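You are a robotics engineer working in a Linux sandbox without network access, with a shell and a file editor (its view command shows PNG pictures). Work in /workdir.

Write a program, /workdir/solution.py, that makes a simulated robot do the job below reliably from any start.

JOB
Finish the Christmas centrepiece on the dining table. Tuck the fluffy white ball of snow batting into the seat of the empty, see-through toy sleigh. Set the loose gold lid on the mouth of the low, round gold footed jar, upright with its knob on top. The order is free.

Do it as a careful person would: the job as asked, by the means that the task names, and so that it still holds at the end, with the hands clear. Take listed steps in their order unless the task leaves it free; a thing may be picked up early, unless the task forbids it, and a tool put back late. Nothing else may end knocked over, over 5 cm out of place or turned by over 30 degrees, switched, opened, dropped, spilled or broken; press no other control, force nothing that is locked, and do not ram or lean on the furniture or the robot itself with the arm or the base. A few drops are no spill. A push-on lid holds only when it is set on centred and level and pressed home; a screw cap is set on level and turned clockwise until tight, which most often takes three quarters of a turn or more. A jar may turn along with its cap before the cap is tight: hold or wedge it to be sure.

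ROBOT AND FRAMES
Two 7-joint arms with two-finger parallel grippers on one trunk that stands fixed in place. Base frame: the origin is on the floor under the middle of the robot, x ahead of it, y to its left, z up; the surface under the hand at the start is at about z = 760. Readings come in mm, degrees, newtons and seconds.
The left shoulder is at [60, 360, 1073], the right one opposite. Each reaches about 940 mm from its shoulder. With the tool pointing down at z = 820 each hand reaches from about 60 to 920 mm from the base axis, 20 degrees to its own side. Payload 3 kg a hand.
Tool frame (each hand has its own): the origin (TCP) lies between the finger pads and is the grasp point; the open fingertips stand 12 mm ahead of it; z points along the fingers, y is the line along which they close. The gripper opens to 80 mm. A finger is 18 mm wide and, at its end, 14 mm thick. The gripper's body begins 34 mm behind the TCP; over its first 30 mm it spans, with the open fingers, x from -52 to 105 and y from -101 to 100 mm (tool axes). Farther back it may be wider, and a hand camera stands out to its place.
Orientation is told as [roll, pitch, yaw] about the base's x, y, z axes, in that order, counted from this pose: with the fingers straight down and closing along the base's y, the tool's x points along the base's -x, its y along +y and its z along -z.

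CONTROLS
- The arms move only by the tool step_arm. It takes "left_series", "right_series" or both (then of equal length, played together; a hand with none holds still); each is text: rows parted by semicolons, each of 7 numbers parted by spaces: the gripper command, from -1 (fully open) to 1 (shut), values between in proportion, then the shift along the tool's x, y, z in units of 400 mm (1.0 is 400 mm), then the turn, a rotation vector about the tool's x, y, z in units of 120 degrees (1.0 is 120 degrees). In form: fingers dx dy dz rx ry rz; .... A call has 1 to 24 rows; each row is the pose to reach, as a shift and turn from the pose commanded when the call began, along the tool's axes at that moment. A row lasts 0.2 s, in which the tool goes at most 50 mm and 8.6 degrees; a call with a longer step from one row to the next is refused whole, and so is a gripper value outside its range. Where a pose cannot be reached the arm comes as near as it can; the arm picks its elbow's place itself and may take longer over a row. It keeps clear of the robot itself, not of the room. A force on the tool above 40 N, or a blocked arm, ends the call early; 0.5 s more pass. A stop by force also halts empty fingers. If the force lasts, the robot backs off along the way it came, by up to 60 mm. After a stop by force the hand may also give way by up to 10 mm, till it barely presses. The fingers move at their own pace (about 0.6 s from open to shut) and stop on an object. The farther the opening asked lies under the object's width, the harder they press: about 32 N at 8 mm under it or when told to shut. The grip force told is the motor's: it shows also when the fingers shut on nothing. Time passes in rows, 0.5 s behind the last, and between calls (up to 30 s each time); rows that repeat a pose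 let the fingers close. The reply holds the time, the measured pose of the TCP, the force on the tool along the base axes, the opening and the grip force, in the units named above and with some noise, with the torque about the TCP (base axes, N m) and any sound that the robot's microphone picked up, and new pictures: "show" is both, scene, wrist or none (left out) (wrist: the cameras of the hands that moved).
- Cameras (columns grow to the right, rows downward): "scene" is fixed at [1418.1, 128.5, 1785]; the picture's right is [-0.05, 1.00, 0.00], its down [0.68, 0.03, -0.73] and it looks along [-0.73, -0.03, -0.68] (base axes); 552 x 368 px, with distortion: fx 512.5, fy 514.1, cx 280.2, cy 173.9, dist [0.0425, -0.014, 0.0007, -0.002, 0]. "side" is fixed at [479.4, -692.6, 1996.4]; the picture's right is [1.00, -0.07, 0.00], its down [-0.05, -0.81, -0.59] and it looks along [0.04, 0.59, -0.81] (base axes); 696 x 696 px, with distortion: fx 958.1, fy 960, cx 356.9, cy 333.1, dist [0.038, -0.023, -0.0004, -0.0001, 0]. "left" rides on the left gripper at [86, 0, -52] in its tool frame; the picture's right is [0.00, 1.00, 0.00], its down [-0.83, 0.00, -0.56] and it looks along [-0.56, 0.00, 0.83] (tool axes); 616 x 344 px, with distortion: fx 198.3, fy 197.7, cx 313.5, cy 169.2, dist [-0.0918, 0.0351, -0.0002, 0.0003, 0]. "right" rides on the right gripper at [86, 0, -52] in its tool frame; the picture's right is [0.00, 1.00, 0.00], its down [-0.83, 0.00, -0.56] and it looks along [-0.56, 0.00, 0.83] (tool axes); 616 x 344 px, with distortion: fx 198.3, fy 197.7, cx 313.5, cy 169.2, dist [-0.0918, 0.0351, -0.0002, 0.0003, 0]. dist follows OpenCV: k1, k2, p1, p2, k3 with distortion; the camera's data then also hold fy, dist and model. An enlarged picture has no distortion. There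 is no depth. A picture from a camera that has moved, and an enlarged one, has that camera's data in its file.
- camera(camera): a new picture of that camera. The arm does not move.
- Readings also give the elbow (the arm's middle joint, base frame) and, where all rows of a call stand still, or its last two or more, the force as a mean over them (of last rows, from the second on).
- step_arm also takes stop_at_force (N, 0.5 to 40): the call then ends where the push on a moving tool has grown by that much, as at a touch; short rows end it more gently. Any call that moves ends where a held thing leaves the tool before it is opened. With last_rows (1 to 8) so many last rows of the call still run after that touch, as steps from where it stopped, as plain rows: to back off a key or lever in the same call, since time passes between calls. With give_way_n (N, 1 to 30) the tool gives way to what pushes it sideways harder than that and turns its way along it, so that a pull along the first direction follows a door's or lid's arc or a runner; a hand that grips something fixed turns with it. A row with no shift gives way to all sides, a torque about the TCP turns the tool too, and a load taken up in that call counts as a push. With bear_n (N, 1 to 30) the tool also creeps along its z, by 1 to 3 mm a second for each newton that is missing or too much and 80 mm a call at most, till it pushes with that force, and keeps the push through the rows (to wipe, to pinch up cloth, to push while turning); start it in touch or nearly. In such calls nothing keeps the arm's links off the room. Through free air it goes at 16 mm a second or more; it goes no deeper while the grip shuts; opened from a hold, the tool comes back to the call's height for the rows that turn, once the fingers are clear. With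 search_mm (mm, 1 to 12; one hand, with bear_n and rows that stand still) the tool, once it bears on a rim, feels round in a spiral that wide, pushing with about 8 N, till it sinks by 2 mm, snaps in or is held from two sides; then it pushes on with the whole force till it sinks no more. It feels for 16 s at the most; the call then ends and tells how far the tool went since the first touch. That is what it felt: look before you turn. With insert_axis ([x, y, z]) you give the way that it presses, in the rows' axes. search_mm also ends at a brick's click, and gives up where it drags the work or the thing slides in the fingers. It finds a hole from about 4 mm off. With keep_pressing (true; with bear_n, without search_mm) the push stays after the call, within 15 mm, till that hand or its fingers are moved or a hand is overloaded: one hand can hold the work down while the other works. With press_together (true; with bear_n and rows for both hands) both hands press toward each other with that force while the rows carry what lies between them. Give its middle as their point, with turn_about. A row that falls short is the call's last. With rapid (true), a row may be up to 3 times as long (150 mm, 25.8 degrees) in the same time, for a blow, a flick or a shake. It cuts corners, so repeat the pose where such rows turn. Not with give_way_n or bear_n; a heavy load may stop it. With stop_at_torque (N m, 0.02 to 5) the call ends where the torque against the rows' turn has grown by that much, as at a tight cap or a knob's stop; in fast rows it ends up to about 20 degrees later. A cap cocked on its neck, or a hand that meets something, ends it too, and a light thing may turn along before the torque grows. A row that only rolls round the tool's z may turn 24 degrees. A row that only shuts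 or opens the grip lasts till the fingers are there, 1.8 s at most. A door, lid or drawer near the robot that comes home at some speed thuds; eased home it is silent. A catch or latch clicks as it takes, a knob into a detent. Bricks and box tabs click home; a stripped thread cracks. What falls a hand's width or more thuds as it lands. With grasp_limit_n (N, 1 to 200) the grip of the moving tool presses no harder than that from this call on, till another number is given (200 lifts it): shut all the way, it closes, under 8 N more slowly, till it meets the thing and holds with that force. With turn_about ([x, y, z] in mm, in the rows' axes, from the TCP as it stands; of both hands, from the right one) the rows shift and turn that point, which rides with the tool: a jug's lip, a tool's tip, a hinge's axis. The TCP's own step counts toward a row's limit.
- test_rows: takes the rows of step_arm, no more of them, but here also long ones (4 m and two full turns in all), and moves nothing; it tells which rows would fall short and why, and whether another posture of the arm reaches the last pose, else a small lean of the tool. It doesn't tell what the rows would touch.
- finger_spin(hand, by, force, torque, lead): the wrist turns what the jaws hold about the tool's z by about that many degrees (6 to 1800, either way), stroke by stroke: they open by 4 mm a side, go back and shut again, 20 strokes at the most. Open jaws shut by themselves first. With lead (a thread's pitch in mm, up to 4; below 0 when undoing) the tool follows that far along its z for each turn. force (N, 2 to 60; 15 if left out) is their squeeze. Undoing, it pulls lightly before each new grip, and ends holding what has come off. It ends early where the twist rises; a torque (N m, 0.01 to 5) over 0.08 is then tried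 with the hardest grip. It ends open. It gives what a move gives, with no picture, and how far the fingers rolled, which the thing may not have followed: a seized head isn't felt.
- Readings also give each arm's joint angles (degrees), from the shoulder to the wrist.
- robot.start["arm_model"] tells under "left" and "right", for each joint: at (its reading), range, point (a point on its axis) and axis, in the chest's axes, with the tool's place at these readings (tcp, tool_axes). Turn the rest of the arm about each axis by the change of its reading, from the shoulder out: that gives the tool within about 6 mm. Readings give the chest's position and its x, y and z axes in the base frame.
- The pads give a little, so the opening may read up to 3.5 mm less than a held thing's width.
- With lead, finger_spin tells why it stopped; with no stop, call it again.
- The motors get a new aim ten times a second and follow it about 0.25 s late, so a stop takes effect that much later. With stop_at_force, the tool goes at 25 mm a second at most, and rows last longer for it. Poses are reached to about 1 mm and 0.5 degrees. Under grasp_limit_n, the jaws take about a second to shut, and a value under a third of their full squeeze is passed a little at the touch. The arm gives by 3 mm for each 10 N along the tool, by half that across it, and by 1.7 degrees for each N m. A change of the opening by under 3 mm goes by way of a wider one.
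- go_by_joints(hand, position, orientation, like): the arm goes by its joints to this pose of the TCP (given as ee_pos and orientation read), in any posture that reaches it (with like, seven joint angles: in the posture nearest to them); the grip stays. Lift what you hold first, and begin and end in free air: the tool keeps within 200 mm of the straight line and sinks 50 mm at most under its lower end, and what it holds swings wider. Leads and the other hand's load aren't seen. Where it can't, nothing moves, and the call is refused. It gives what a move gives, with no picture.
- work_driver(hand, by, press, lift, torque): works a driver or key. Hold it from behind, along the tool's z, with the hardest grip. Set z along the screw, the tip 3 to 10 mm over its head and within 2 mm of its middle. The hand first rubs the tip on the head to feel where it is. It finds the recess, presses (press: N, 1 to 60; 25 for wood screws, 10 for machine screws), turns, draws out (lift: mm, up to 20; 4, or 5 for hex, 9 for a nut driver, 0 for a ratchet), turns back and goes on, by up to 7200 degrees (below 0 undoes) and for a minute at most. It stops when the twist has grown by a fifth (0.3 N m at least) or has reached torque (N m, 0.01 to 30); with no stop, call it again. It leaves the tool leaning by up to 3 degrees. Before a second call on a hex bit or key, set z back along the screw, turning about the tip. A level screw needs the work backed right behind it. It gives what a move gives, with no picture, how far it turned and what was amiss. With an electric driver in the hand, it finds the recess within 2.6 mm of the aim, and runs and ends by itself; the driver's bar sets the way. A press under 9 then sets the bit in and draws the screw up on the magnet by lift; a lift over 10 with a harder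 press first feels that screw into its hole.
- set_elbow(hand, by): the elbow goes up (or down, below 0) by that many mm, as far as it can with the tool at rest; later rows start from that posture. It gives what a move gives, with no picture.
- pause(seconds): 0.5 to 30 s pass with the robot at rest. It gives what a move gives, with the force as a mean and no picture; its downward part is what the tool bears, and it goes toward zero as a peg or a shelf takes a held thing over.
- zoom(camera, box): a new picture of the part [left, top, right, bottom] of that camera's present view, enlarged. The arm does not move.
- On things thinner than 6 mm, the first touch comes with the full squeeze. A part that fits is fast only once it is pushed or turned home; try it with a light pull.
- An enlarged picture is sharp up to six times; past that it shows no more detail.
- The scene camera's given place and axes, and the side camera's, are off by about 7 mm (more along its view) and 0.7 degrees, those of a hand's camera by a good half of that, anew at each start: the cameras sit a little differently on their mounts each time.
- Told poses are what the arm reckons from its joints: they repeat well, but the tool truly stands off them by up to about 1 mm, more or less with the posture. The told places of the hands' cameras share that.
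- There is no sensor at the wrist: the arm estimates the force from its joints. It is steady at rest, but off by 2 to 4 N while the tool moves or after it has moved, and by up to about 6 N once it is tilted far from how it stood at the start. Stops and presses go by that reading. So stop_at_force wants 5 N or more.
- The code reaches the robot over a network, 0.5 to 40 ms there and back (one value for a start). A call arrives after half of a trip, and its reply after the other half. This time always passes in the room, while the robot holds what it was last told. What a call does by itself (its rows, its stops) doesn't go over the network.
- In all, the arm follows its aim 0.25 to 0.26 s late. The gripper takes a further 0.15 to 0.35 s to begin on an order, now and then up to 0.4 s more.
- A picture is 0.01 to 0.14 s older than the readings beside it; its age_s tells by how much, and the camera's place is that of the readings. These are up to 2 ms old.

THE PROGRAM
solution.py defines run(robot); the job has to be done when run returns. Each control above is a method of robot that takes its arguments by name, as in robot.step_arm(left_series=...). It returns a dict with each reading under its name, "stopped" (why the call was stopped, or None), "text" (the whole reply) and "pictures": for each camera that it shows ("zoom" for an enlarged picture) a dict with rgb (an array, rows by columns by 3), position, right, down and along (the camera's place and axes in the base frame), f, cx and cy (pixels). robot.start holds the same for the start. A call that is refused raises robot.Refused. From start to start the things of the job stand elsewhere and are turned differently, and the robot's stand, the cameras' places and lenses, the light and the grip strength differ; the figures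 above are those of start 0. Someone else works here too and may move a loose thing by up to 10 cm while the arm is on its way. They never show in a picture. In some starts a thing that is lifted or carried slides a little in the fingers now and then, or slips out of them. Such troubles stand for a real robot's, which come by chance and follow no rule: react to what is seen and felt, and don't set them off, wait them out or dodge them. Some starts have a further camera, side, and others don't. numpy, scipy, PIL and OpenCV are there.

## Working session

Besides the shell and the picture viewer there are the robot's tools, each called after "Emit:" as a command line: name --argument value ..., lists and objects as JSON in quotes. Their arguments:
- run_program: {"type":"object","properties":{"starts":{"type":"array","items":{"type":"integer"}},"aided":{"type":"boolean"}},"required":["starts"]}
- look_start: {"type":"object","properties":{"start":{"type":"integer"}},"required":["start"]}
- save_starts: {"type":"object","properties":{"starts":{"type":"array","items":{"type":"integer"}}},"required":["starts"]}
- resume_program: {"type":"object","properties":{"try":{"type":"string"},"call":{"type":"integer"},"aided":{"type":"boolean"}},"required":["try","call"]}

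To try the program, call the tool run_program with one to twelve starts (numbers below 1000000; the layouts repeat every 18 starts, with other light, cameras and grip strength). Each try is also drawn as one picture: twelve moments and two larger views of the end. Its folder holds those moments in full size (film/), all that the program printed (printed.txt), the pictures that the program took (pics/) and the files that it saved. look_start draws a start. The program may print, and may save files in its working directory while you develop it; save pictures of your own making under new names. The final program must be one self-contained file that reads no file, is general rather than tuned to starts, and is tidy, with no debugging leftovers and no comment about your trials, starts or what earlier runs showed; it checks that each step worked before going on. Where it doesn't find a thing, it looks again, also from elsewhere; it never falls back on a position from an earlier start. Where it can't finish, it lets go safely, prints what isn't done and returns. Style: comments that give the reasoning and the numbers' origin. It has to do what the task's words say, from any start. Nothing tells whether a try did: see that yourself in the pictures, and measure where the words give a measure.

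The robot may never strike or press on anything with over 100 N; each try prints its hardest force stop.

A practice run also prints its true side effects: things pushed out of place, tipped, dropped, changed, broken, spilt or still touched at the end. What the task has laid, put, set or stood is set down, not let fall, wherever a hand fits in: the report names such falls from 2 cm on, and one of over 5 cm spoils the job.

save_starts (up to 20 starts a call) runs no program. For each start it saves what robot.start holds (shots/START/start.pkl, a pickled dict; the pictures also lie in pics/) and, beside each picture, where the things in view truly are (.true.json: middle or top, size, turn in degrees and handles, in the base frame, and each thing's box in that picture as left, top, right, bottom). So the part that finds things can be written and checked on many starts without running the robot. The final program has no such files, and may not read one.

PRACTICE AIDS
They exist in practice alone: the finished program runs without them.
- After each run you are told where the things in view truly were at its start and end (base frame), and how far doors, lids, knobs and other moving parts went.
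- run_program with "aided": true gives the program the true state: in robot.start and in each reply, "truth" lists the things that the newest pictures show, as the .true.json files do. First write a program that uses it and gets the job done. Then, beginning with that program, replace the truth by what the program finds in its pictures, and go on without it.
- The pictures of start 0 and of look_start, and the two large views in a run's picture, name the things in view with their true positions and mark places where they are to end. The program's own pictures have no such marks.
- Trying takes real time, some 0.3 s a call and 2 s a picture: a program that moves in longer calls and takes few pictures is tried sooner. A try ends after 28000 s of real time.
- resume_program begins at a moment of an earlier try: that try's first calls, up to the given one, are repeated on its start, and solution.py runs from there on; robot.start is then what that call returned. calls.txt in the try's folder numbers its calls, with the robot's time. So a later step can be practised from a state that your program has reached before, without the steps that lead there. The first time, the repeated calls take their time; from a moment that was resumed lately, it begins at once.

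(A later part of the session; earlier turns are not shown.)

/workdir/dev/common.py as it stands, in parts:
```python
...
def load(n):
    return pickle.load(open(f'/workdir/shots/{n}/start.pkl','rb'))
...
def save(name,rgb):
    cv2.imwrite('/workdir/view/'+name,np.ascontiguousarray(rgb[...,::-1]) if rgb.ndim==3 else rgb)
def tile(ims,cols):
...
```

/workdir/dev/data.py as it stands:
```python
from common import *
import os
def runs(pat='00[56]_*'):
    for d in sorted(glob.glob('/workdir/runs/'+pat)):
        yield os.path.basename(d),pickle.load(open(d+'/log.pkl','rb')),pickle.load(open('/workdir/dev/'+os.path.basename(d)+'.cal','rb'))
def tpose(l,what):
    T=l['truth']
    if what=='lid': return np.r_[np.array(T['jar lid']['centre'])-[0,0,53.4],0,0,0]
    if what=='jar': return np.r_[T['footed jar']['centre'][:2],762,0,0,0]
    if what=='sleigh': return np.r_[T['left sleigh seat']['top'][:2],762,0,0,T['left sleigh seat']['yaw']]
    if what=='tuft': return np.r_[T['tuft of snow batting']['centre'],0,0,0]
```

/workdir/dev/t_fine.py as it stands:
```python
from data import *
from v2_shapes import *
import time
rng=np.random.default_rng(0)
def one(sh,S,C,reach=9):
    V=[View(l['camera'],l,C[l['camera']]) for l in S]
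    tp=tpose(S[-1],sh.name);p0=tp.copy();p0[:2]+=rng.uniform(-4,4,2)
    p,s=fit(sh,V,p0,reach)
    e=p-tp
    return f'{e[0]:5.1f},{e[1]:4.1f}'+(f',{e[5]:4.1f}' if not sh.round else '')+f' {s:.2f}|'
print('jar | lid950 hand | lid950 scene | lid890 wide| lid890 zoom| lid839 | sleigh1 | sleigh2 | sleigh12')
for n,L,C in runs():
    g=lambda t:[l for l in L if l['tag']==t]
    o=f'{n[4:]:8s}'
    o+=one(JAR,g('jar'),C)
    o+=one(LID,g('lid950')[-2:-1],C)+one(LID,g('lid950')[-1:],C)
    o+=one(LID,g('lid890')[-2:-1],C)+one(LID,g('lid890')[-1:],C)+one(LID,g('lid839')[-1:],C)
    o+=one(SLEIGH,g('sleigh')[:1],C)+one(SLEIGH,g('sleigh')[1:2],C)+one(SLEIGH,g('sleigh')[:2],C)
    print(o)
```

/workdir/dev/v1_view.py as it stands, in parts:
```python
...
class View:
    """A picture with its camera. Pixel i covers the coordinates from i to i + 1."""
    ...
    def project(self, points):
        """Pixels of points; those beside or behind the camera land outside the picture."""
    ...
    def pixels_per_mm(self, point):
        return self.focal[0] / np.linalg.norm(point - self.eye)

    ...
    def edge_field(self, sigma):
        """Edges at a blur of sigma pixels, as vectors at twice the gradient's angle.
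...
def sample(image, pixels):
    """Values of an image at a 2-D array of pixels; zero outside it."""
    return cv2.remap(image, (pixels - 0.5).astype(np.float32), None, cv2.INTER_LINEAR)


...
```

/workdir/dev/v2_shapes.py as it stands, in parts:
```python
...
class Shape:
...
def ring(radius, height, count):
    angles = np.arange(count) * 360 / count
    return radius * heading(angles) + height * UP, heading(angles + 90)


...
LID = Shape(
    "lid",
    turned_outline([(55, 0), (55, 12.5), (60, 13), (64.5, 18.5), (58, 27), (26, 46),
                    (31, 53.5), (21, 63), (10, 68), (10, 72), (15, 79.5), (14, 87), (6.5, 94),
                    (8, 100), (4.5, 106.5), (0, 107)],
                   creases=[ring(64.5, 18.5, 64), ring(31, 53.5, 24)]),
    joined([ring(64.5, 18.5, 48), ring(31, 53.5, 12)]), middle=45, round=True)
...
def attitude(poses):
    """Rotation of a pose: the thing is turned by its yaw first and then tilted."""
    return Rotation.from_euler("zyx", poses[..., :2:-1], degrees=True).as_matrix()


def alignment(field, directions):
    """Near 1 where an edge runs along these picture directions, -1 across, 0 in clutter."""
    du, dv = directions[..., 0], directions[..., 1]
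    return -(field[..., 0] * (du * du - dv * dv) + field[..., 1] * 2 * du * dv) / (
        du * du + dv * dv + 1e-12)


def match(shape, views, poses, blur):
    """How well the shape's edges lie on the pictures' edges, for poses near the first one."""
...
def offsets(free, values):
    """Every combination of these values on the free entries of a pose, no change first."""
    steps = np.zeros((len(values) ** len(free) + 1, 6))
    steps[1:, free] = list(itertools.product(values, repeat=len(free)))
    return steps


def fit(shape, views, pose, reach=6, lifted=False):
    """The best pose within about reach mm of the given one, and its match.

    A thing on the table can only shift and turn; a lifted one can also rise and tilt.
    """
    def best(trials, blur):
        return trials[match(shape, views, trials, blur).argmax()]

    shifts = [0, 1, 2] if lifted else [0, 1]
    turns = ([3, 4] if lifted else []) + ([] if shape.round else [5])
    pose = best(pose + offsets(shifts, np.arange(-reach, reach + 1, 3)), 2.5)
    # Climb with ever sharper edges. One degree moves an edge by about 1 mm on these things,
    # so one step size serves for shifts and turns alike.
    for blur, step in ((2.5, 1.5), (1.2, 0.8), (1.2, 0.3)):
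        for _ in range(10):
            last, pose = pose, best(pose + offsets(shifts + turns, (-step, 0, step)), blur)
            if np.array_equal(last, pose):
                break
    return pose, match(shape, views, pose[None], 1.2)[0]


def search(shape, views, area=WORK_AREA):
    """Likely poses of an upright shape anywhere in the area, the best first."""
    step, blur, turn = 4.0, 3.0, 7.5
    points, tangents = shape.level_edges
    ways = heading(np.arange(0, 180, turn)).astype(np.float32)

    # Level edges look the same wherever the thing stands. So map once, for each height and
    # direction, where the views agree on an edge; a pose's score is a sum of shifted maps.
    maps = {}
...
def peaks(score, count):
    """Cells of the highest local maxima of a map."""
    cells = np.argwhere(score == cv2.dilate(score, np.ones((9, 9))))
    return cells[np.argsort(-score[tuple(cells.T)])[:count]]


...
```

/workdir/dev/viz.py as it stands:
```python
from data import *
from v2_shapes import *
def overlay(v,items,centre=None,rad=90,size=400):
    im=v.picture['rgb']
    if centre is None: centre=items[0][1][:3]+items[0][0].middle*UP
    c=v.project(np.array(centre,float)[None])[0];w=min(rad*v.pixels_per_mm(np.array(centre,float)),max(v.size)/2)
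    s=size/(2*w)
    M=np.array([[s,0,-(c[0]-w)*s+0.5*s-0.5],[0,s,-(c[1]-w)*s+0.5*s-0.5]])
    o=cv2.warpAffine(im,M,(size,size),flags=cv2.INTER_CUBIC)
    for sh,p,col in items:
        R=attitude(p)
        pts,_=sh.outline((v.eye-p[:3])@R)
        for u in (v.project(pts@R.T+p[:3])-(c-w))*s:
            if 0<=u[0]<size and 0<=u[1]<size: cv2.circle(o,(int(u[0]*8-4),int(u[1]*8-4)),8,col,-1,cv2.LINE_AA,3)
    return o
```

View /workdir/view/a.png

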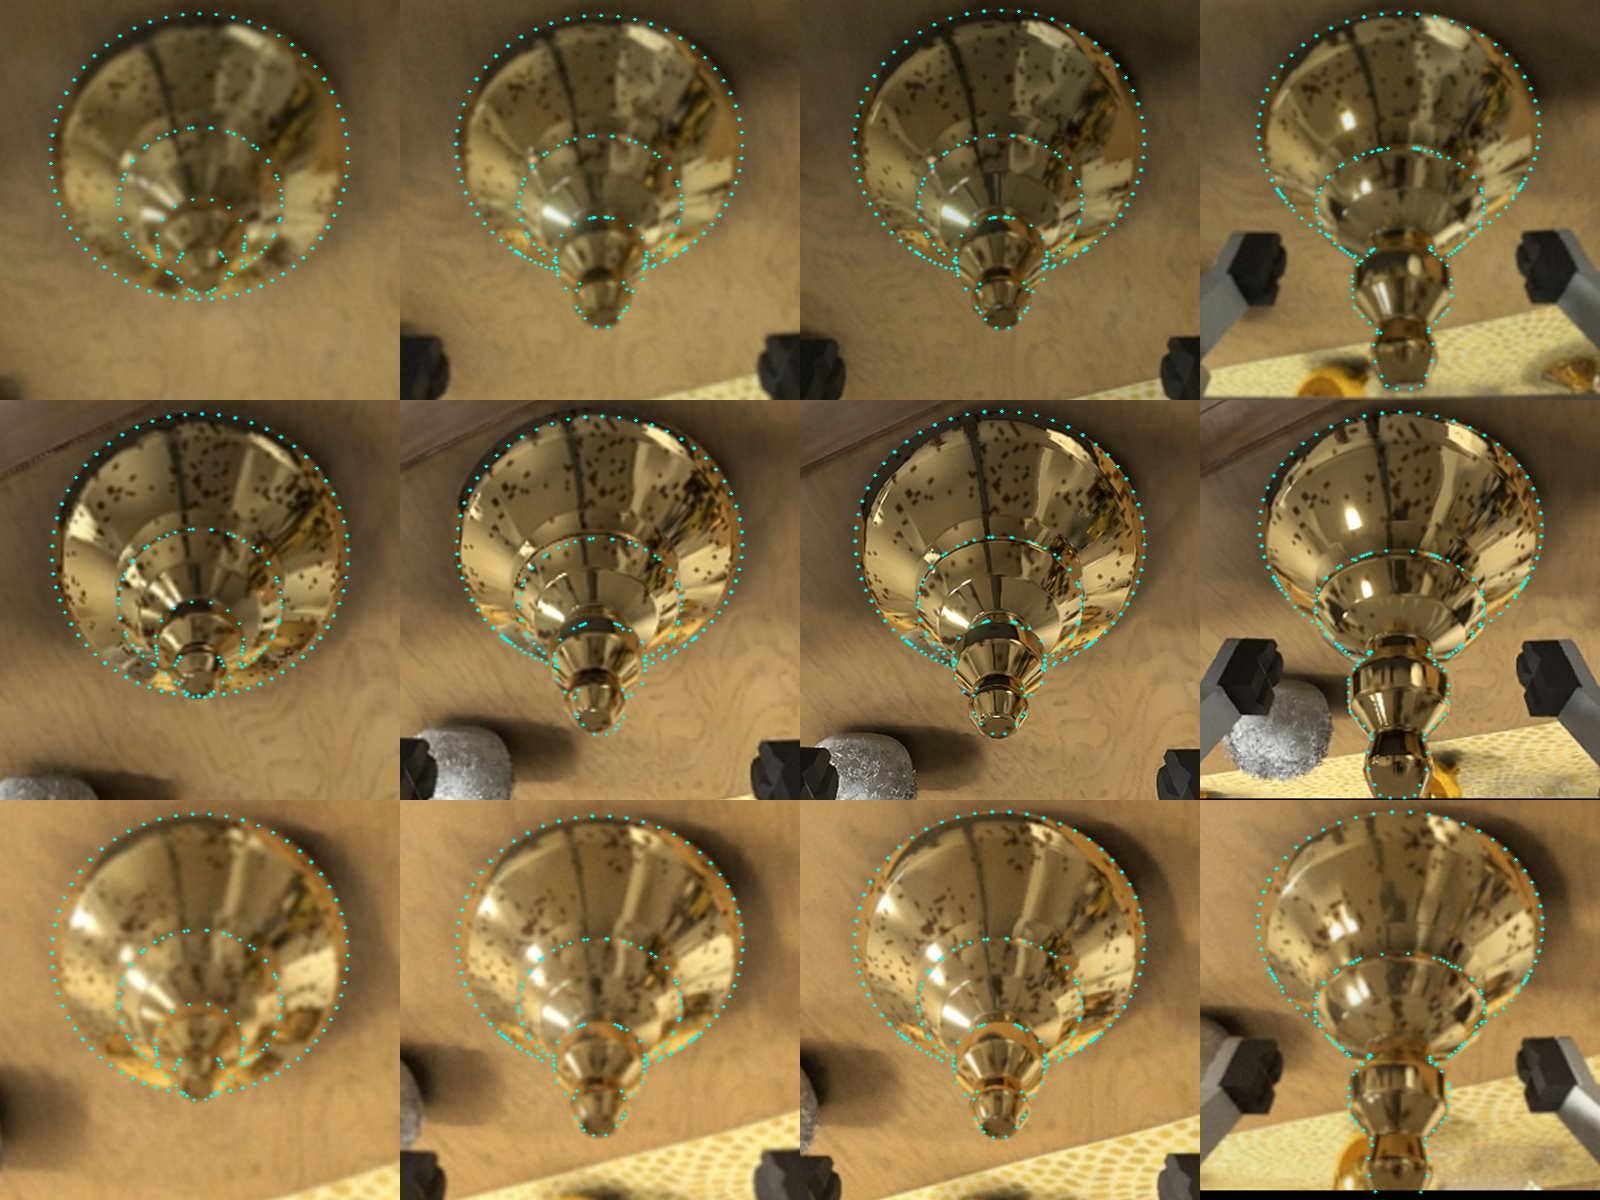

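```bash
cd /workdir/dev; cat > t_ring.py <<'E'
from viz import *
prof=np.array([(55, 0), (55, 12.5), (60, 13), (64.5, 18.5), (58, 27), (26, 46),(31, 53.5), (21, 63), (10, 68), (10, 72), (15, 79.5), (14, 87), (6.5, 94),(8, 100), (4.5, 106.5), (0, 107)])
def vis(points,eye):
    toward = (eye - points) / np.linalg.norm(eye - points, axis=1, keepdims=True)
    way = points + np.arange(4, 170, 4)[:, None, None] * toward
    body = np.interp(way[..., 2], prof[:, 1], prof[:, 0], left=0, right=0)
    return (np.hypot(way[..., 0], way[..., 1]) > body - 1).all(0)
groups={}
for n,L,C in runs():
    g=lambda t:[l for l in L if l['tag']==t]
    S=(g('lid950')[-2],g('lid890')[-1],g('lid839')[-1],g('lid950')[-1])
    V=[View(l['camera'],l,C[l['camera']]) for l in S];tp=tpose(S[2],'lid')
    if np.abs(tpose(S[0],'lid')-tp).max()>2: continue
    p,s=fit(LID,V[:3],tp,0)
    for k,v in enumerate(V): groups.setdefault(k,[]).append((v,p if k<3 else fit(LID,[v],tp,0)[0]))
for r,h in prof[1:-1]:
    print((r,h))
    for k,G in groups.items():
        row=[]
        for dr in np.arange(-3,3.1,1):
            a=[]
            for v,p in G:
                m=vis(ring(r,h,48)[0],v.eye-p[:3])
                P,T=ring(r+dr,h,48);P=P[m]+p[:3];T=T[m]
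                if len(P)<3: continue
                u=v.project(P);a+=list(alignment(sample(v.edge_field(1.2*v.pixels_per_mm(P[0])),u[None])[0],v.project(P+T)-u))
            row.append(np.mean(a) if a else np.nan)
        if not np.isnan(row[0]): print('   ',k,np.round(row,2))
E
python t_ring.py
```

```text
(np.float64(55.0), np.float64(12.5))
(np.float64(60.0), np.float64(13.0))
    3 [0.22 0.4  0.71 1.1  1.37 1.36 1.02]
(np.float64(64.5), np.float64(18.5))
    0 [0.48 0.47 0.62 0.72 0.55 0.25 0.16]
    1 [0.32 0.32 0.54 0.87 0.59 0.25 0.27]
    2 [0.3  0.27 0.5  0.82 0.59 0.2  0.23]
    3 [0.29 0.51 0.84 1.02 0.86 0.49 0.34]
(np.float64(58.0), np.float64(27.0))
    0 [0.   0.24 0.48 0.61 0.6  0.45 0.33]
    1 [0.02 0.15 0.43 0.56 0.55 0.36 0.21]
    2 [0.03 0.16 0.39 0.49 0.46 0.27 0.14]
    3 [0.1  0.28 0.5  0.64 0.63 0.46 0.25]
(np.float64(26.0), np.float64(46.0))
    1 [-0.2   0.06  0.09  0.23  0.51  0.44 -0.1 ]
    2 [ 0.22  0.34  0.38  0.39  0.24  0.01 -0.09]
    3 [0.65 0.71 0.71 0.61 0.39 0.21 0.15]
(np.float64(31.0), np.float64(53.5))
    0 [-0.08  0.01  0.16  0.32  0.32  0.11 -0.08]
    1 [-0.05  0.04  0.2   0.32  0.22 -0.02 -0.09]
    2 [0.24 0.22 0.27 0.37 0.29 0.1  0.03]
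    3 [0.17 0.29 0.53 0.64 0.51 0.24 0.05]
(np.float64(21.0), np.float64(63.0))
    0 [-0.22 -0.26 -0.19  0.02  0.16  0.06 -0.16]
    1 [-0.38 -0.36 -0.21  0.11  0.24  0.08 -0.09]
    2 [-0.08 -0.06  0.02  0.19  0.28  0.14 -0.06]
    3 [-0.27 -0.25 -0.13  0.1   0.23  0.17  0.06]
(np.float64(10.0), np.float64(68.0))
    0 [ 0.2   0.23  0.36  0.35  0.25  0.08 -0.18]
    1 [ 0.4   0.18  0.01  0.02  0.01 -0.1  -0.27]
    2 [-0.01  0.23  0.43  0.41  0.23  0.01 -0.16]
    3 [ 0.23  0.19  0.21  0.27  0.17 -0.09 -0.29]
(np.float64(10.0), np.float64(72.0))
    0 [ 0.67  0.41  0.53  0.81  0.63  0.04 -0.33]
    1 [ 0.36  0.59  0.64  0.41  0.07 -0.18 -0.27]
    2 [ 0.08  0.08  0.13  0.11  0.02 -0.03 -0.05]
    3 [0.58 0.6  0.5  0.29 0.14 0.17 0.17]
(np.float64(15.0), np.float64(79.5))
    0 [ 0.18  0.16  0.36  0.42  0.16 -0.22 -0.31]
    1 [ 0.2   0.26  0.41  0.44  0.18 -0.18 -0.29]
    2 [ 0.18  0.19  0.65  0.71  0.4   0.08 -0.03]
    3 [ 0.27  0.35  0.45  0.45  0.21 -0.07 -0.18]
(np.float64(14.0), np.float64(87.0))
    0 [0.01 0.07 0.2  0.28 0.24 0.12 0.03]
    1 [-0.14 -0.08  0.05  0.17  0.12  0.03 -0.01]
    2 [ 0.04 -0.05  0.01  0.12  0.08 -0.04 -0.1 ]
    3 [0.06 0.14 0.34 0.48 0.37 0.15 0.03]
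(np.float64(6.5), np.float64(94.0))
    0 [ 0.03  0.03 -0.07  0.17  0.4   0.26 -0.09]
    1 [-0.08 -0.17  0.13  0.54  0.58  0.2  -0.19]
    2 [ 0.19  0.18  0.22  0.24  0.07 -0.12 -0.2 ]
    3 [ 0.18  0.19  0.22  0.27  0.14 -0.11 -0.34]
(np.float64(8.0), np.float64(100.0))
    0 [-0.18 -0.03  0.15  0.27  0.27  0.14 -0.01]
    1 [-0.05  0.1   0.16  0.25  0.26  0.06 -0.07]
    2 [ 0.07  0.17  0.19  0.14  0.01 -0.12 -0.14]
    3 [ 0.06  0.21  0.33  0.34  0.28  0.11 -0.03]
(np.float64(4.5), np.float64(106.5))
    0 [ 0.03  0.19  0.51  0.67  0.53  0.17 -0.11]
    1 [0.08 0.21 0.55 0.77 0.65 0.29 0.02]
    2 [ 0.3   0.27  0.26  0.24  0.16  0.05 -0.05]
    3 [-0.02  0.1   0.34  0.46  0.39  0.27  0.12]
```

```bash
cd /workdir/dev; python - <<'E'
s=open('v2_shapes.py').read()
s=s.replace("creases=[ring(64.5, 18.5, 64), ring(31, 53.5, 24)]),","creases=[ring(64.5, 18.5, 48), ring(58, 27, 48), ring(31, 53.5, 24),\n                            ring(15, 79.5, 16), ring(4.5, 106.5, 8)]),")
old=s[s.index("    shifts = [0, 1, 2] if lifted"):s.index("def search(shape")]
new='''    shifts = [0, 1, 2] if lifted else [0, 1]
    turns = ([3, 4] if lifted else []) + ([] if shape.round else [5])
    # First with soft edges, then with sharp ones. Each round scans before it climbs, because
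    # parallel edges 6 mm apart make side peaks. One degree moves an edge by about 1 mm on
    # these things, so one step size serves for shifts and turns alike.
    for blur, span in ((2.5, reach), (1.2, 6)):
        scan = np.linspace(-span, span, 2 * round(span / blur / 1.2) + 1)
        pose = best(pose + offsets(shifts, scan), blur)
        for step in (blur / 2, blur / 5):
            for _ in range(12):
                last, pose = pose, best(pose + offsets(shifts + turns, (-step, 0, step)), blur)
                if np.array_equal(last, pose):
                    break
    return pose, match(shape, views, pose[None], 1.2)[0]


'''
s=s.replace(old,new)
open('v2_shapes.py','w').write(s)
E
time python t_fine.py
cat > t_hand.py <<'E'
from viz import *
import time
def rpy(r,p,y): return Rotation.from_euler('xyz',[r,p,y],degrees=True).as_matrix()@np.diag([-1.,1,-1])
ims=[]
for n,L,C in runs():
    if n.endswith('13'): continue
    g=lambda t:[l for l in L if l['tag']==t]
    o=f'{n[4:]:8s}'
    S=g('hover990');st=S[0]['state'];T=S[-1]['truth']['jar lid']
    V=[View(l['camera'],l,C[l['camera']]) for l in S]
    p0=np.r_[np.array(st['left_ee_pos'])-[0,0,79],0,0,0]
    for sub in ([0],[1],[0,1],[0,2]):
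        t=time.time();p,s=fit(LID,[V[i] for i in sub],p0,15,True)
        c=p[:3]+attitude(p)@[0,0,53.4]-T['centre']
        o+=f'{c[0]:5.1f}{c[1]:5.1f}{c[2]:5.1f} t{p[3]:4.1f} {p[4]:4.1f} {s:.2f} {time.time()-t:.1f}|'
        if sub==[0]: ims.append(overlay(V[0],[(LID,p,(0,255,255))],rad=80,size=320))
    print(o,T['tilt'])
save('a.png',tile(ims,5))
E
python t_hand.py
```

```text
jar | lid950 hand | lid950 scene | lid890 wide| lid890 zoom| lid839 | sleigh1 | sleigh2 | sleigh12
start0    1.0, 0.2 0.97|  0.9,-0.4 0.61| -1.2, 0.5 0.87|  1.1,-0.3 0.62|  1.1,-0.4 0.64|  1.3,-0.4 0.60| -2.2,-0.4,-1.4 0.78| -0.9,-0.1, 1.2 0.74| -2.3,-0.0,-1.3 0.70|
start17  -0.5,-1.6 0.95| -0.0,-1.9 0.59| -0.6,-1.1 0.69| -0.2,-1.7 0.55| -0.3,-1.7 0.58| -0.1,-0.7 0.64| -0.9,-0.7,-0.4 0.77| -1.2, 0.0, 0.9 0.77| -0.9,-0.3, 0.7 0.71|
start6    0.8, 0.1 0.95|  1.5,-0.5 0.65| -0.9, 1.1 0.79|  1.3,-0.8 0.58|  1.1,-0.9 0.62|  1.0,-0.7 0.63| -1.8, 0.3,-0.3 0.77| -2.5, 0.8, 0.2 0.79| -2.2, 0.6, 0.2 0.75|
start1    2.0, 2.1 1.00|  0.9, 2.1 0.64| -0.7,-0.1 0.70|  1.2, 1.1 0.60|  1.3, 1.1 0.61|  1.0, 1.1 0.55| -0.9, 0.3,-1.2 0.73|  1.2, 0.4, 0.4 0.74|  1.2, 0.2, 0.3 0.72|
start12   0.9,-0.1 0.93|  1.1,-0.2 0.61|  1.1,-0.1 0.84|  1.6,-0.7 0.57|  1.6,-0.5 0.62|  2.0,-0.5 0.63| -0.9,-0.7,-1.2 0.78| -0.1,-0.1, 1.2 0.73|  1.0,-0.8, 0.4 0.70|
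start13   0.5, 0.1 0.99|  0.2, 0.0 0.58| -1.4,-0.7 0.78|  0.7, 0.3 0.59|  0.6, 0.4 0.64|  0.9,-0.2 0.63| -0.6,-0.7,-0.3 0.77| -0.1,-0.6, 1.4 0.77|  0.6,-0.6, 0.4 0.73|
start14   0.2, 0.6 0.96| -0.1, 0.5 0.57|  0.8,-1.1 0.74|  0.4, 0.8 0.60|  0.2, 0.8 0.63|  0.1, 0.4 0.60|  1.5, 1.5, 0.7 0.73|  3.7, 0.1, 0.2 0.71| -1.0, 1.8,-0.6 0.68|
start15   1.2, 0.3 0.97|  1.2,-0.6 0.59|  0.4, 0.4 0.67|  1.5,-0.7 0.69|  1.3,-0.6 0.75|  1.0,-0.5 0.61| -0.4, 0.2,-1.3 0.78| -0.9,-0.1, 0.7 0.77|  0.8,-0.4, 0.0 0.71|
start2   -0.1, 1.3 0.98| -0.3, 0.7 0.55| -0.9, 0.7 0.72| -0.3, 1.3 0.48| -0.2, 1.6 0.53| -0.8, 1.5 0.52| -2.0, 1.0,-1.1 0.72| -4.5, 2.8,-1.5 0.73| -0.6, 0.8, 0.1 0.68|
start3   -1.2, 0.9 0.96| -0.9,-0.0 0.53| -2.6,-0.6 0.83|  0.1,-0.4 0.54| -1.1, 0.1 0.56| -1.1,-0.1 0.57| -2.3, 0.5,-0.9 0.82| -1.6, 0.5, 1.1 0.80| -1.8, 0.5,-0.3 0.77|
start4    0.4,-0.8 0.98|  0.7,-1.3 0.60| -1.0,-1.2 0.76|  0.8,-1.1 0.56|  0.5,-1.1 0.58|  1.3,-0.9 0.48| -1.9,-1.6,-1.1 0.78| -0.9,-1.3, 1.1 0.78| -2.4,-1.3,-1.3 0.73|
start5    0.7,-0.8 0.94|  0.9,-0.1 0.59|  0.5, 0.1 0.77|  0.0,-0.1 0.59| -0.0,-0.2 0.63|  0.4, 0.1 0.60| -1.4,-0.2,-1.2 0.74| -1.1, 0.1, 0.9 0.77| -0.2,-0.3,-0.1 0.71|
start7    0.1, 0.4 1.00| -0.8,-0.1 0.53| -0.3,-0.3 0.77| -0.3,-0.4 0.63| -0.4,-0.1 0.66| -0.2, 0.2 0.61|  0.2,-0.1, 0.5 0.78| -1.1, 0.1, 1.2 0.73| -0.2, 0.1, 0.4 0.73|
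start8   -0.9, 1.1 0.97| -1.3, 0.8 0.59| -2.4, 0.8 0.66| -0.2, 0.4 0.58| -0.7, 0.7 0.60| -1.1, 0.6 0.62| -2.4, 0.2,-1.2 0.77| -1.2, 1.6, 1.5 0.72|  0.1, 0.7, 0.5 0.69|
start9    0.1,-0.3 0.95|  0.1,-0.4 0.58| -0.9,-0.6 0.77| -0.1,-0.7 0.66|  0.1,-0.6 0.70|  0.0,-0.4 0.62|  0.1,-1.1, 0.4 0.73| -1.7,-0.3, 0.8 0.76| -0.4,-0.8, 0.1 0.69|
start0   -0.5  0.5  0.0 t 0.0 -1.7 0.62 0.2|  2.2  0.5 -3.0 t 0.3 -0.5 0.53 0.2|  0.1  0.0 -0.6 t 0.1 -1.0 0.52 0.1|  0.3 -0.4 -0.7 t-0.2 -1.2 0.55 0.3| 1
start17  -0.1 -1.3 -1.5 t-0.6 -1.4 0.58 0.2| 10.9 13.2 -7.9 t-2.0 -2.0 0.42 0.2|  0.1 -1.8 -1.6 t-0.1  0.6 0.51 0.3| -0.6 -1.3 -1.1 t-0.5 -1.6 0.52 0.2| 0
start6    0.5 -0.9 -0.3 t-2.4 -4.5 0.60 0.2|  0.4 -0.1 -0.9 t-2.6  0.8 0.54 0.1|  0.7 -0.3 -0.4 t-0.7 -2.5 0.52 0.2| -0.5 -1.3 -0.4 t-2.3 -3.2 0.43 0.3| 3
start1    0.0  1.6  0.4 t 0.9  2.2 0.57 0.2| 13.9  9.9 -7.0 t-1.5  1.1 0.49 0.1|  0.0  1.8  1.1 t 0.3  1.1 0.54 0.2|  0.3  1.7  0.1 t 0.8  1.5 0.44 0.3| 1
start12   1.6 -0.1 -3.4 t 2.3  1.2 0.46 0.2|  1.9  0.1 -1.1 t 0.3  0.6 0.58 0.1|  0.8 -0.0 -0.8 t-0.1  0.5 0.54 0.2|  0.5  0.1 -0.6 t 0.1  0.0 0.44 0.3| 0
start14  -0.7 -0.6 -0.1 t 0.2  0.0 0.48 0.2|  1.6  2.2 -0.8 t-0.8  0.3 0.56 0.2| -1.1  0.2  0.5 t-0.6 -0.1 0.46 0.1|  1.3 -0.4 -5.1 t 2.0  1.0 0.36 0.2| 1
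start15   2.0 -0.6 -1.0 t-1.6  1.2 0.53 0.1|  2.1 -0.5 -0.6 t 0.4  1.0 0.56 0.1|  1.8 -0.7 -0.5 t 0.5  0.8 0.53 0.2|  1.3 -0.0 -0.1 t-1.0  0.5 0.37 0.3| 0
start2   -0.2  1.9 -1.4 t-1.9  0.1 0.60 0.2| -0.5  0.5 -1.2 t-1.3  1.4 0.53 0.2|  0.1  1.7 -1.5 t-1.5  0.8 0.56 0.2|  0.3  2.1 -1.6 t-2.0  1.0 0.51 0.4| 1
start3    1.5 -0.5 -6.4 t 4.8  6.6 0.52 0.2| -0.1  1.1 -1.9 t 0.1  1.1 0.51 0.2| -0.7  0.6 -1.5 t 0.5  0.8 0.49 0.3|  0.9 -0.4 -5.7 t 3.8  5.5 0.33 0.2| 0
start4    0.3 -0.6 -0.3 t 0.1  0.5 0.59 0.2|  1.8  0.3 -3.0 t 0.5  0.7 0.58 0.2|  0.4 -0.8 -0.5 t-0.1  1.0 0.53 0.2| -0.0 -0.7 -0.2 t 0.2  0.7 0.50 0.2| 0
start5    0.3 -0.8 -2.1 t-0.4 -0.2 0.62 0.2|  1.5 -0.0 -2.3 t-0.1  0.5 0.56 0.2|  0.2 -0.8 -1.9 t-0.3  0.4 0.57 0.1| -0.1 -0.6 -1.7 t-0.5 -0.9 0.49 0.2| 0
start7    3.6 -0.0 -7.8 t 4.1  5.4 0.43 0.2|  3.6  2.1 -2.5 t-1.1 -0.0 0.60 0.1|  0.9  0.7 -1.0 t-0.2  0.0 0.50 0.1|  3.7  0.1 -7.0 t 2.2  5.1 0.36 0.3| 1
start8   -0.6  1.3 -0.4 t-0.3  0.2 0.52 0.1| -0.7  0.9 -0.8 t-0.8  1.3 0.60 0.1| -0.4  1.2 -0.7 t-0.4  0.7 0.55 0.2| -0.5  1.5 -0.5 t-0.2 -0.1 0.54 0.2| 0
start9  -15.0 15.1-15.4 t 0.6 -3.2 0.28 0.2|  0.2 -0.0  0.6 t-1.2  4.0 0.57 0.2| -0.9 -0.7  1.2 t-1.4  3.5 0.42 0.2|  0.5  0.9 -1.5 t 0.2  0.9 0.42 0.2| 1
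real	0m7.757s
user	0m7.753s
sys	0m0.151s
```

View /workdir/view/a.png

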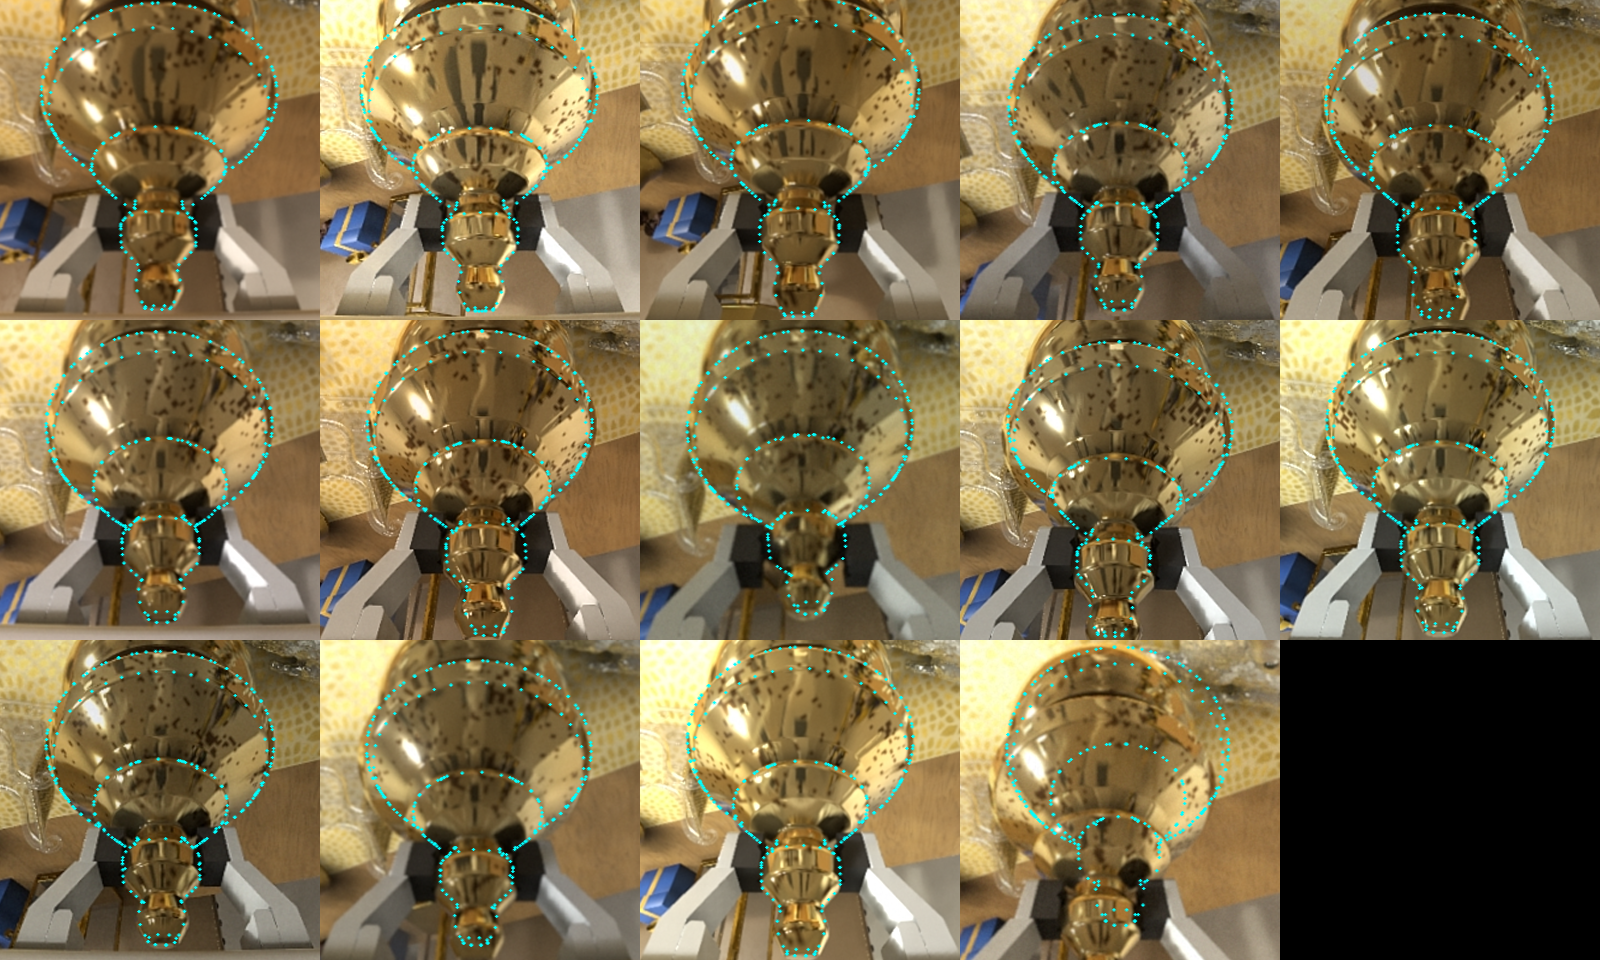

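```bash
cd /workdir; cut -c1-400 runs/006_start2/calls.txt | head -8; grep -h -o "stopped in row.*" runs/006_start2/out.txt | head -2 | cut -c1-900;  cat runs/006_start2/printed.txt | head -20 | cut -c1-300; python - <<'E'
import pickle
s=pickle.load(open('/workdir/shots/0/start.pkl','rb'));print([k for k in s]);print({k:(v if k!='rgb' else 0) for k,v in s['pictures']['left'].items()})
E
```

```text
1 2.4 s step_arm
2 2.4 s zoom
3 4.7 s step_arm
4 4.7 s zoom
5 4.7 s camera
6 7.6 s step_arm
7 7.6 s zoom
8 10.3 s step_arm
stopped in row 8 (left hand): the force on the tool changed by as much as was asked; the commanded pose now lies on the row's line, as far along as the tool got 
['stopped', 'text', 'clock', 'left_ee_pos', 'left_orientation', 'left_wrist_force', 'left_ft_torque', 'left_opening', 'left_finger_force', 'left_joint angles', 'left_elbow', 'right_ee_pos', 'right_orientation', 'right_wrist_force', 'right_ft_torque', 'right_opening', 'right_finger_force', 'right_joint angles', 'right_elbow', 'chest position', 'chest axes', 'pictures', 'arm_model']
{'position': array([ 541.6,  300.7, 1187. ]), 'right': array([-0.0012,  1.    , -0.    ]), 'down': array([0.8275, 0.0011, 0.5616]), 'along': array([ 5.616e-01,  6.000e-04, -8.275e-01]), 'f': 198.3, 'cx': 313.5, 'cy': 169.2, 'fy': 197.7, 'dist': array([-0.0918,  0.0351, -0.0002,  0.0003,  0.    ]), 'model': 'radial', 'age_s': 0.034, 'rgb': 0}
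```

```bash
cd /workdir; cat > solution.py <<'E'
import numpy as np
from scipy.spatial.transform import Rotation as Rot
R0=np.diag([-1.,1.,-1.])
def rpy(r,p,y): return Rot.from_euler('xyz',[r,p,y],degrees=True).as_matrix()@R0
def run(robot):
    import sys;sys.stdout=open('out.txt','w',buffering=1)
    h='left';L=robot.start
    p,Rc=np.array(L[h+'_ee_pos']),rpy(*L[h+'_orientation'])
    def move(P,R,step=45,hold=1,**kw):
        nonlocal p,Rc
        d=Rc.T@(np.array(P)-p);w=Rot.from_matrix(Rc.T@R).as_rotvec(degrees=True)
        n=int(max(1,np.ceil(1.5*np.linalg.norm(d)/step),np.ceil(1.5*np.linalg.norm(w)/8)))
        t=np.minimum(np.arange(1,n+hold+1)/n,1);t=t*t*(3-2*t)
        rows=';'.join(' '.join(f'{v:.6f}' for v in [-1,*(d*k/400),*(w*k/120)]) for k in t)
        L=robot.step_arm(**{h+'_series':rows},**kw);p,Rc=np.array(P,float),R
        print(P,(L[h+'_ee_pos']-p).round(1),Rot.from_matrix(rpy(*L[h+'_orientation'])@R.T).as_rotvec(degrees=True).round(1),L[h+'_wrist_force'])
        return rows
    R=rpy(0,0,-20)
    for k in range(3):
        move([450,100,1100],R);move([740,100,1100],R)
        move([740,100,1050],R,15);move([740,100,1050],R);move([740,100,1050],R,hold=4)
        move([741,100,1050],R);move([741,101,1050],R);move([740.5,101,1050],R);move([740,100,1050],R)
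        move([740,100,1045],R,3);move([740,100,1040],R,3,stop_at_force=6);move([740,100,1020],R,3,stop_at_force=6)
        print()
    r=robot.test_rows(left_series='-1 -0.5 0 0 0 0 0');print({k:v for k,v in r.items()})
    r=robot.test_rows(left_series='-1 0.1 0 0 0 0 0');print({k:v for k,v in r.items()})
    r=robot.pause(seconds=0.5);print({k:v for k,v in r.items()})
    r=robot.camera(camera='left');print({k:v for k,v in r.items() if k!='pictures'})
E
```

```text
(no output)
```

Emit:
run_program --starts '[2]' --aided true

```text
start 2: the program ran to its end; ended at 56 s after 40 calls; force stops 0; side effects: none; picture: runs/007_start2/film.png
truly, at the start (base frame, mm): tuft of snow batting middle [381.0, -200.0, 789.0]; left sleigh seat top [708.0, -98.0, 795.0], turned -115.0 degrees; jar lid middle [310.0, 33.0, 813.0], turned 47.0 degrees; footed jar middle [690.0, 102.0, 829.0], turned -90.0 degrees; domed urn lid middle [826.0, -370.0, 1281.0], turned -90.0 degrees; hammered ball ornament middle [566.0, -147.0, 798.0], turned -120.0 degrees; tall brass urn middle [826.0, -370.0, 993.0], turned -90.0 degrees; deer figurine middle [677.0, 261.0, 846.0], turned -127.0 degrees; toy sleigh middle [707.0, -99.0, 831.0], turned -115.0 degrees; table runner middle [696.0, -363.0, 761.0], its own corners [[522.0, 555.0, 761.0], [522.0, -1276.0, 761.0], [867.0, -1279.0, 761.0], [867.0, 552.0, 761.0]], 100% lying open; hammered ball ornament middle [587.0, -513.0, 798.0], turned -49.0 degrees
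truly, at the end (base frame, mm): tuft of snow batting middle [381.0, -200.0, 789.0]; left sleigh seat top [708.0, -98.0, 795.0], turned -115.0 degrees; jar lid middle [310.0, 33.0, 813.0], turned 47.0 degrees; footed jar middle [690.0, 102.0, 829.0], turned -90.0 degrees; toy sleigh middle [707.0, -99.0, 831.0], turned -115.0 degrees; deer figurine middle [677.0, 261.0, 846.0], turned -127.0 degrees; domed urn lid middle [826.0, -370.0, 1281.0], turned -90.0 degrees; hammered ball ornament middle [566.0, -147.0, 798.0], turned -120.0 degrees; tall brass urn middle [826.0, -370.0, 993.0], turned -90.0 degrees; lantern door middle [1011.0, -192.0, 879.0], turned to 0.0 degrees (shut 0.0, open 120.0); table runner middle [696.0, -363.0, 761.0], its own corners [[522.0, 555.0, 761.0], [522.0, -1276.0, 761.0], [867.0, -1279.0, 761.0], [867.0, 552.0, 761.0]], 100% lying open; hammered ball ornament middle [587.0, -513.0, 798.0], turned -49.0 degrees
truly, parts that move: lantern door turns from 0 (shut) to 120 (open) degrees: 0 at the start, 0 to 0 on the way, 0 at the end
```

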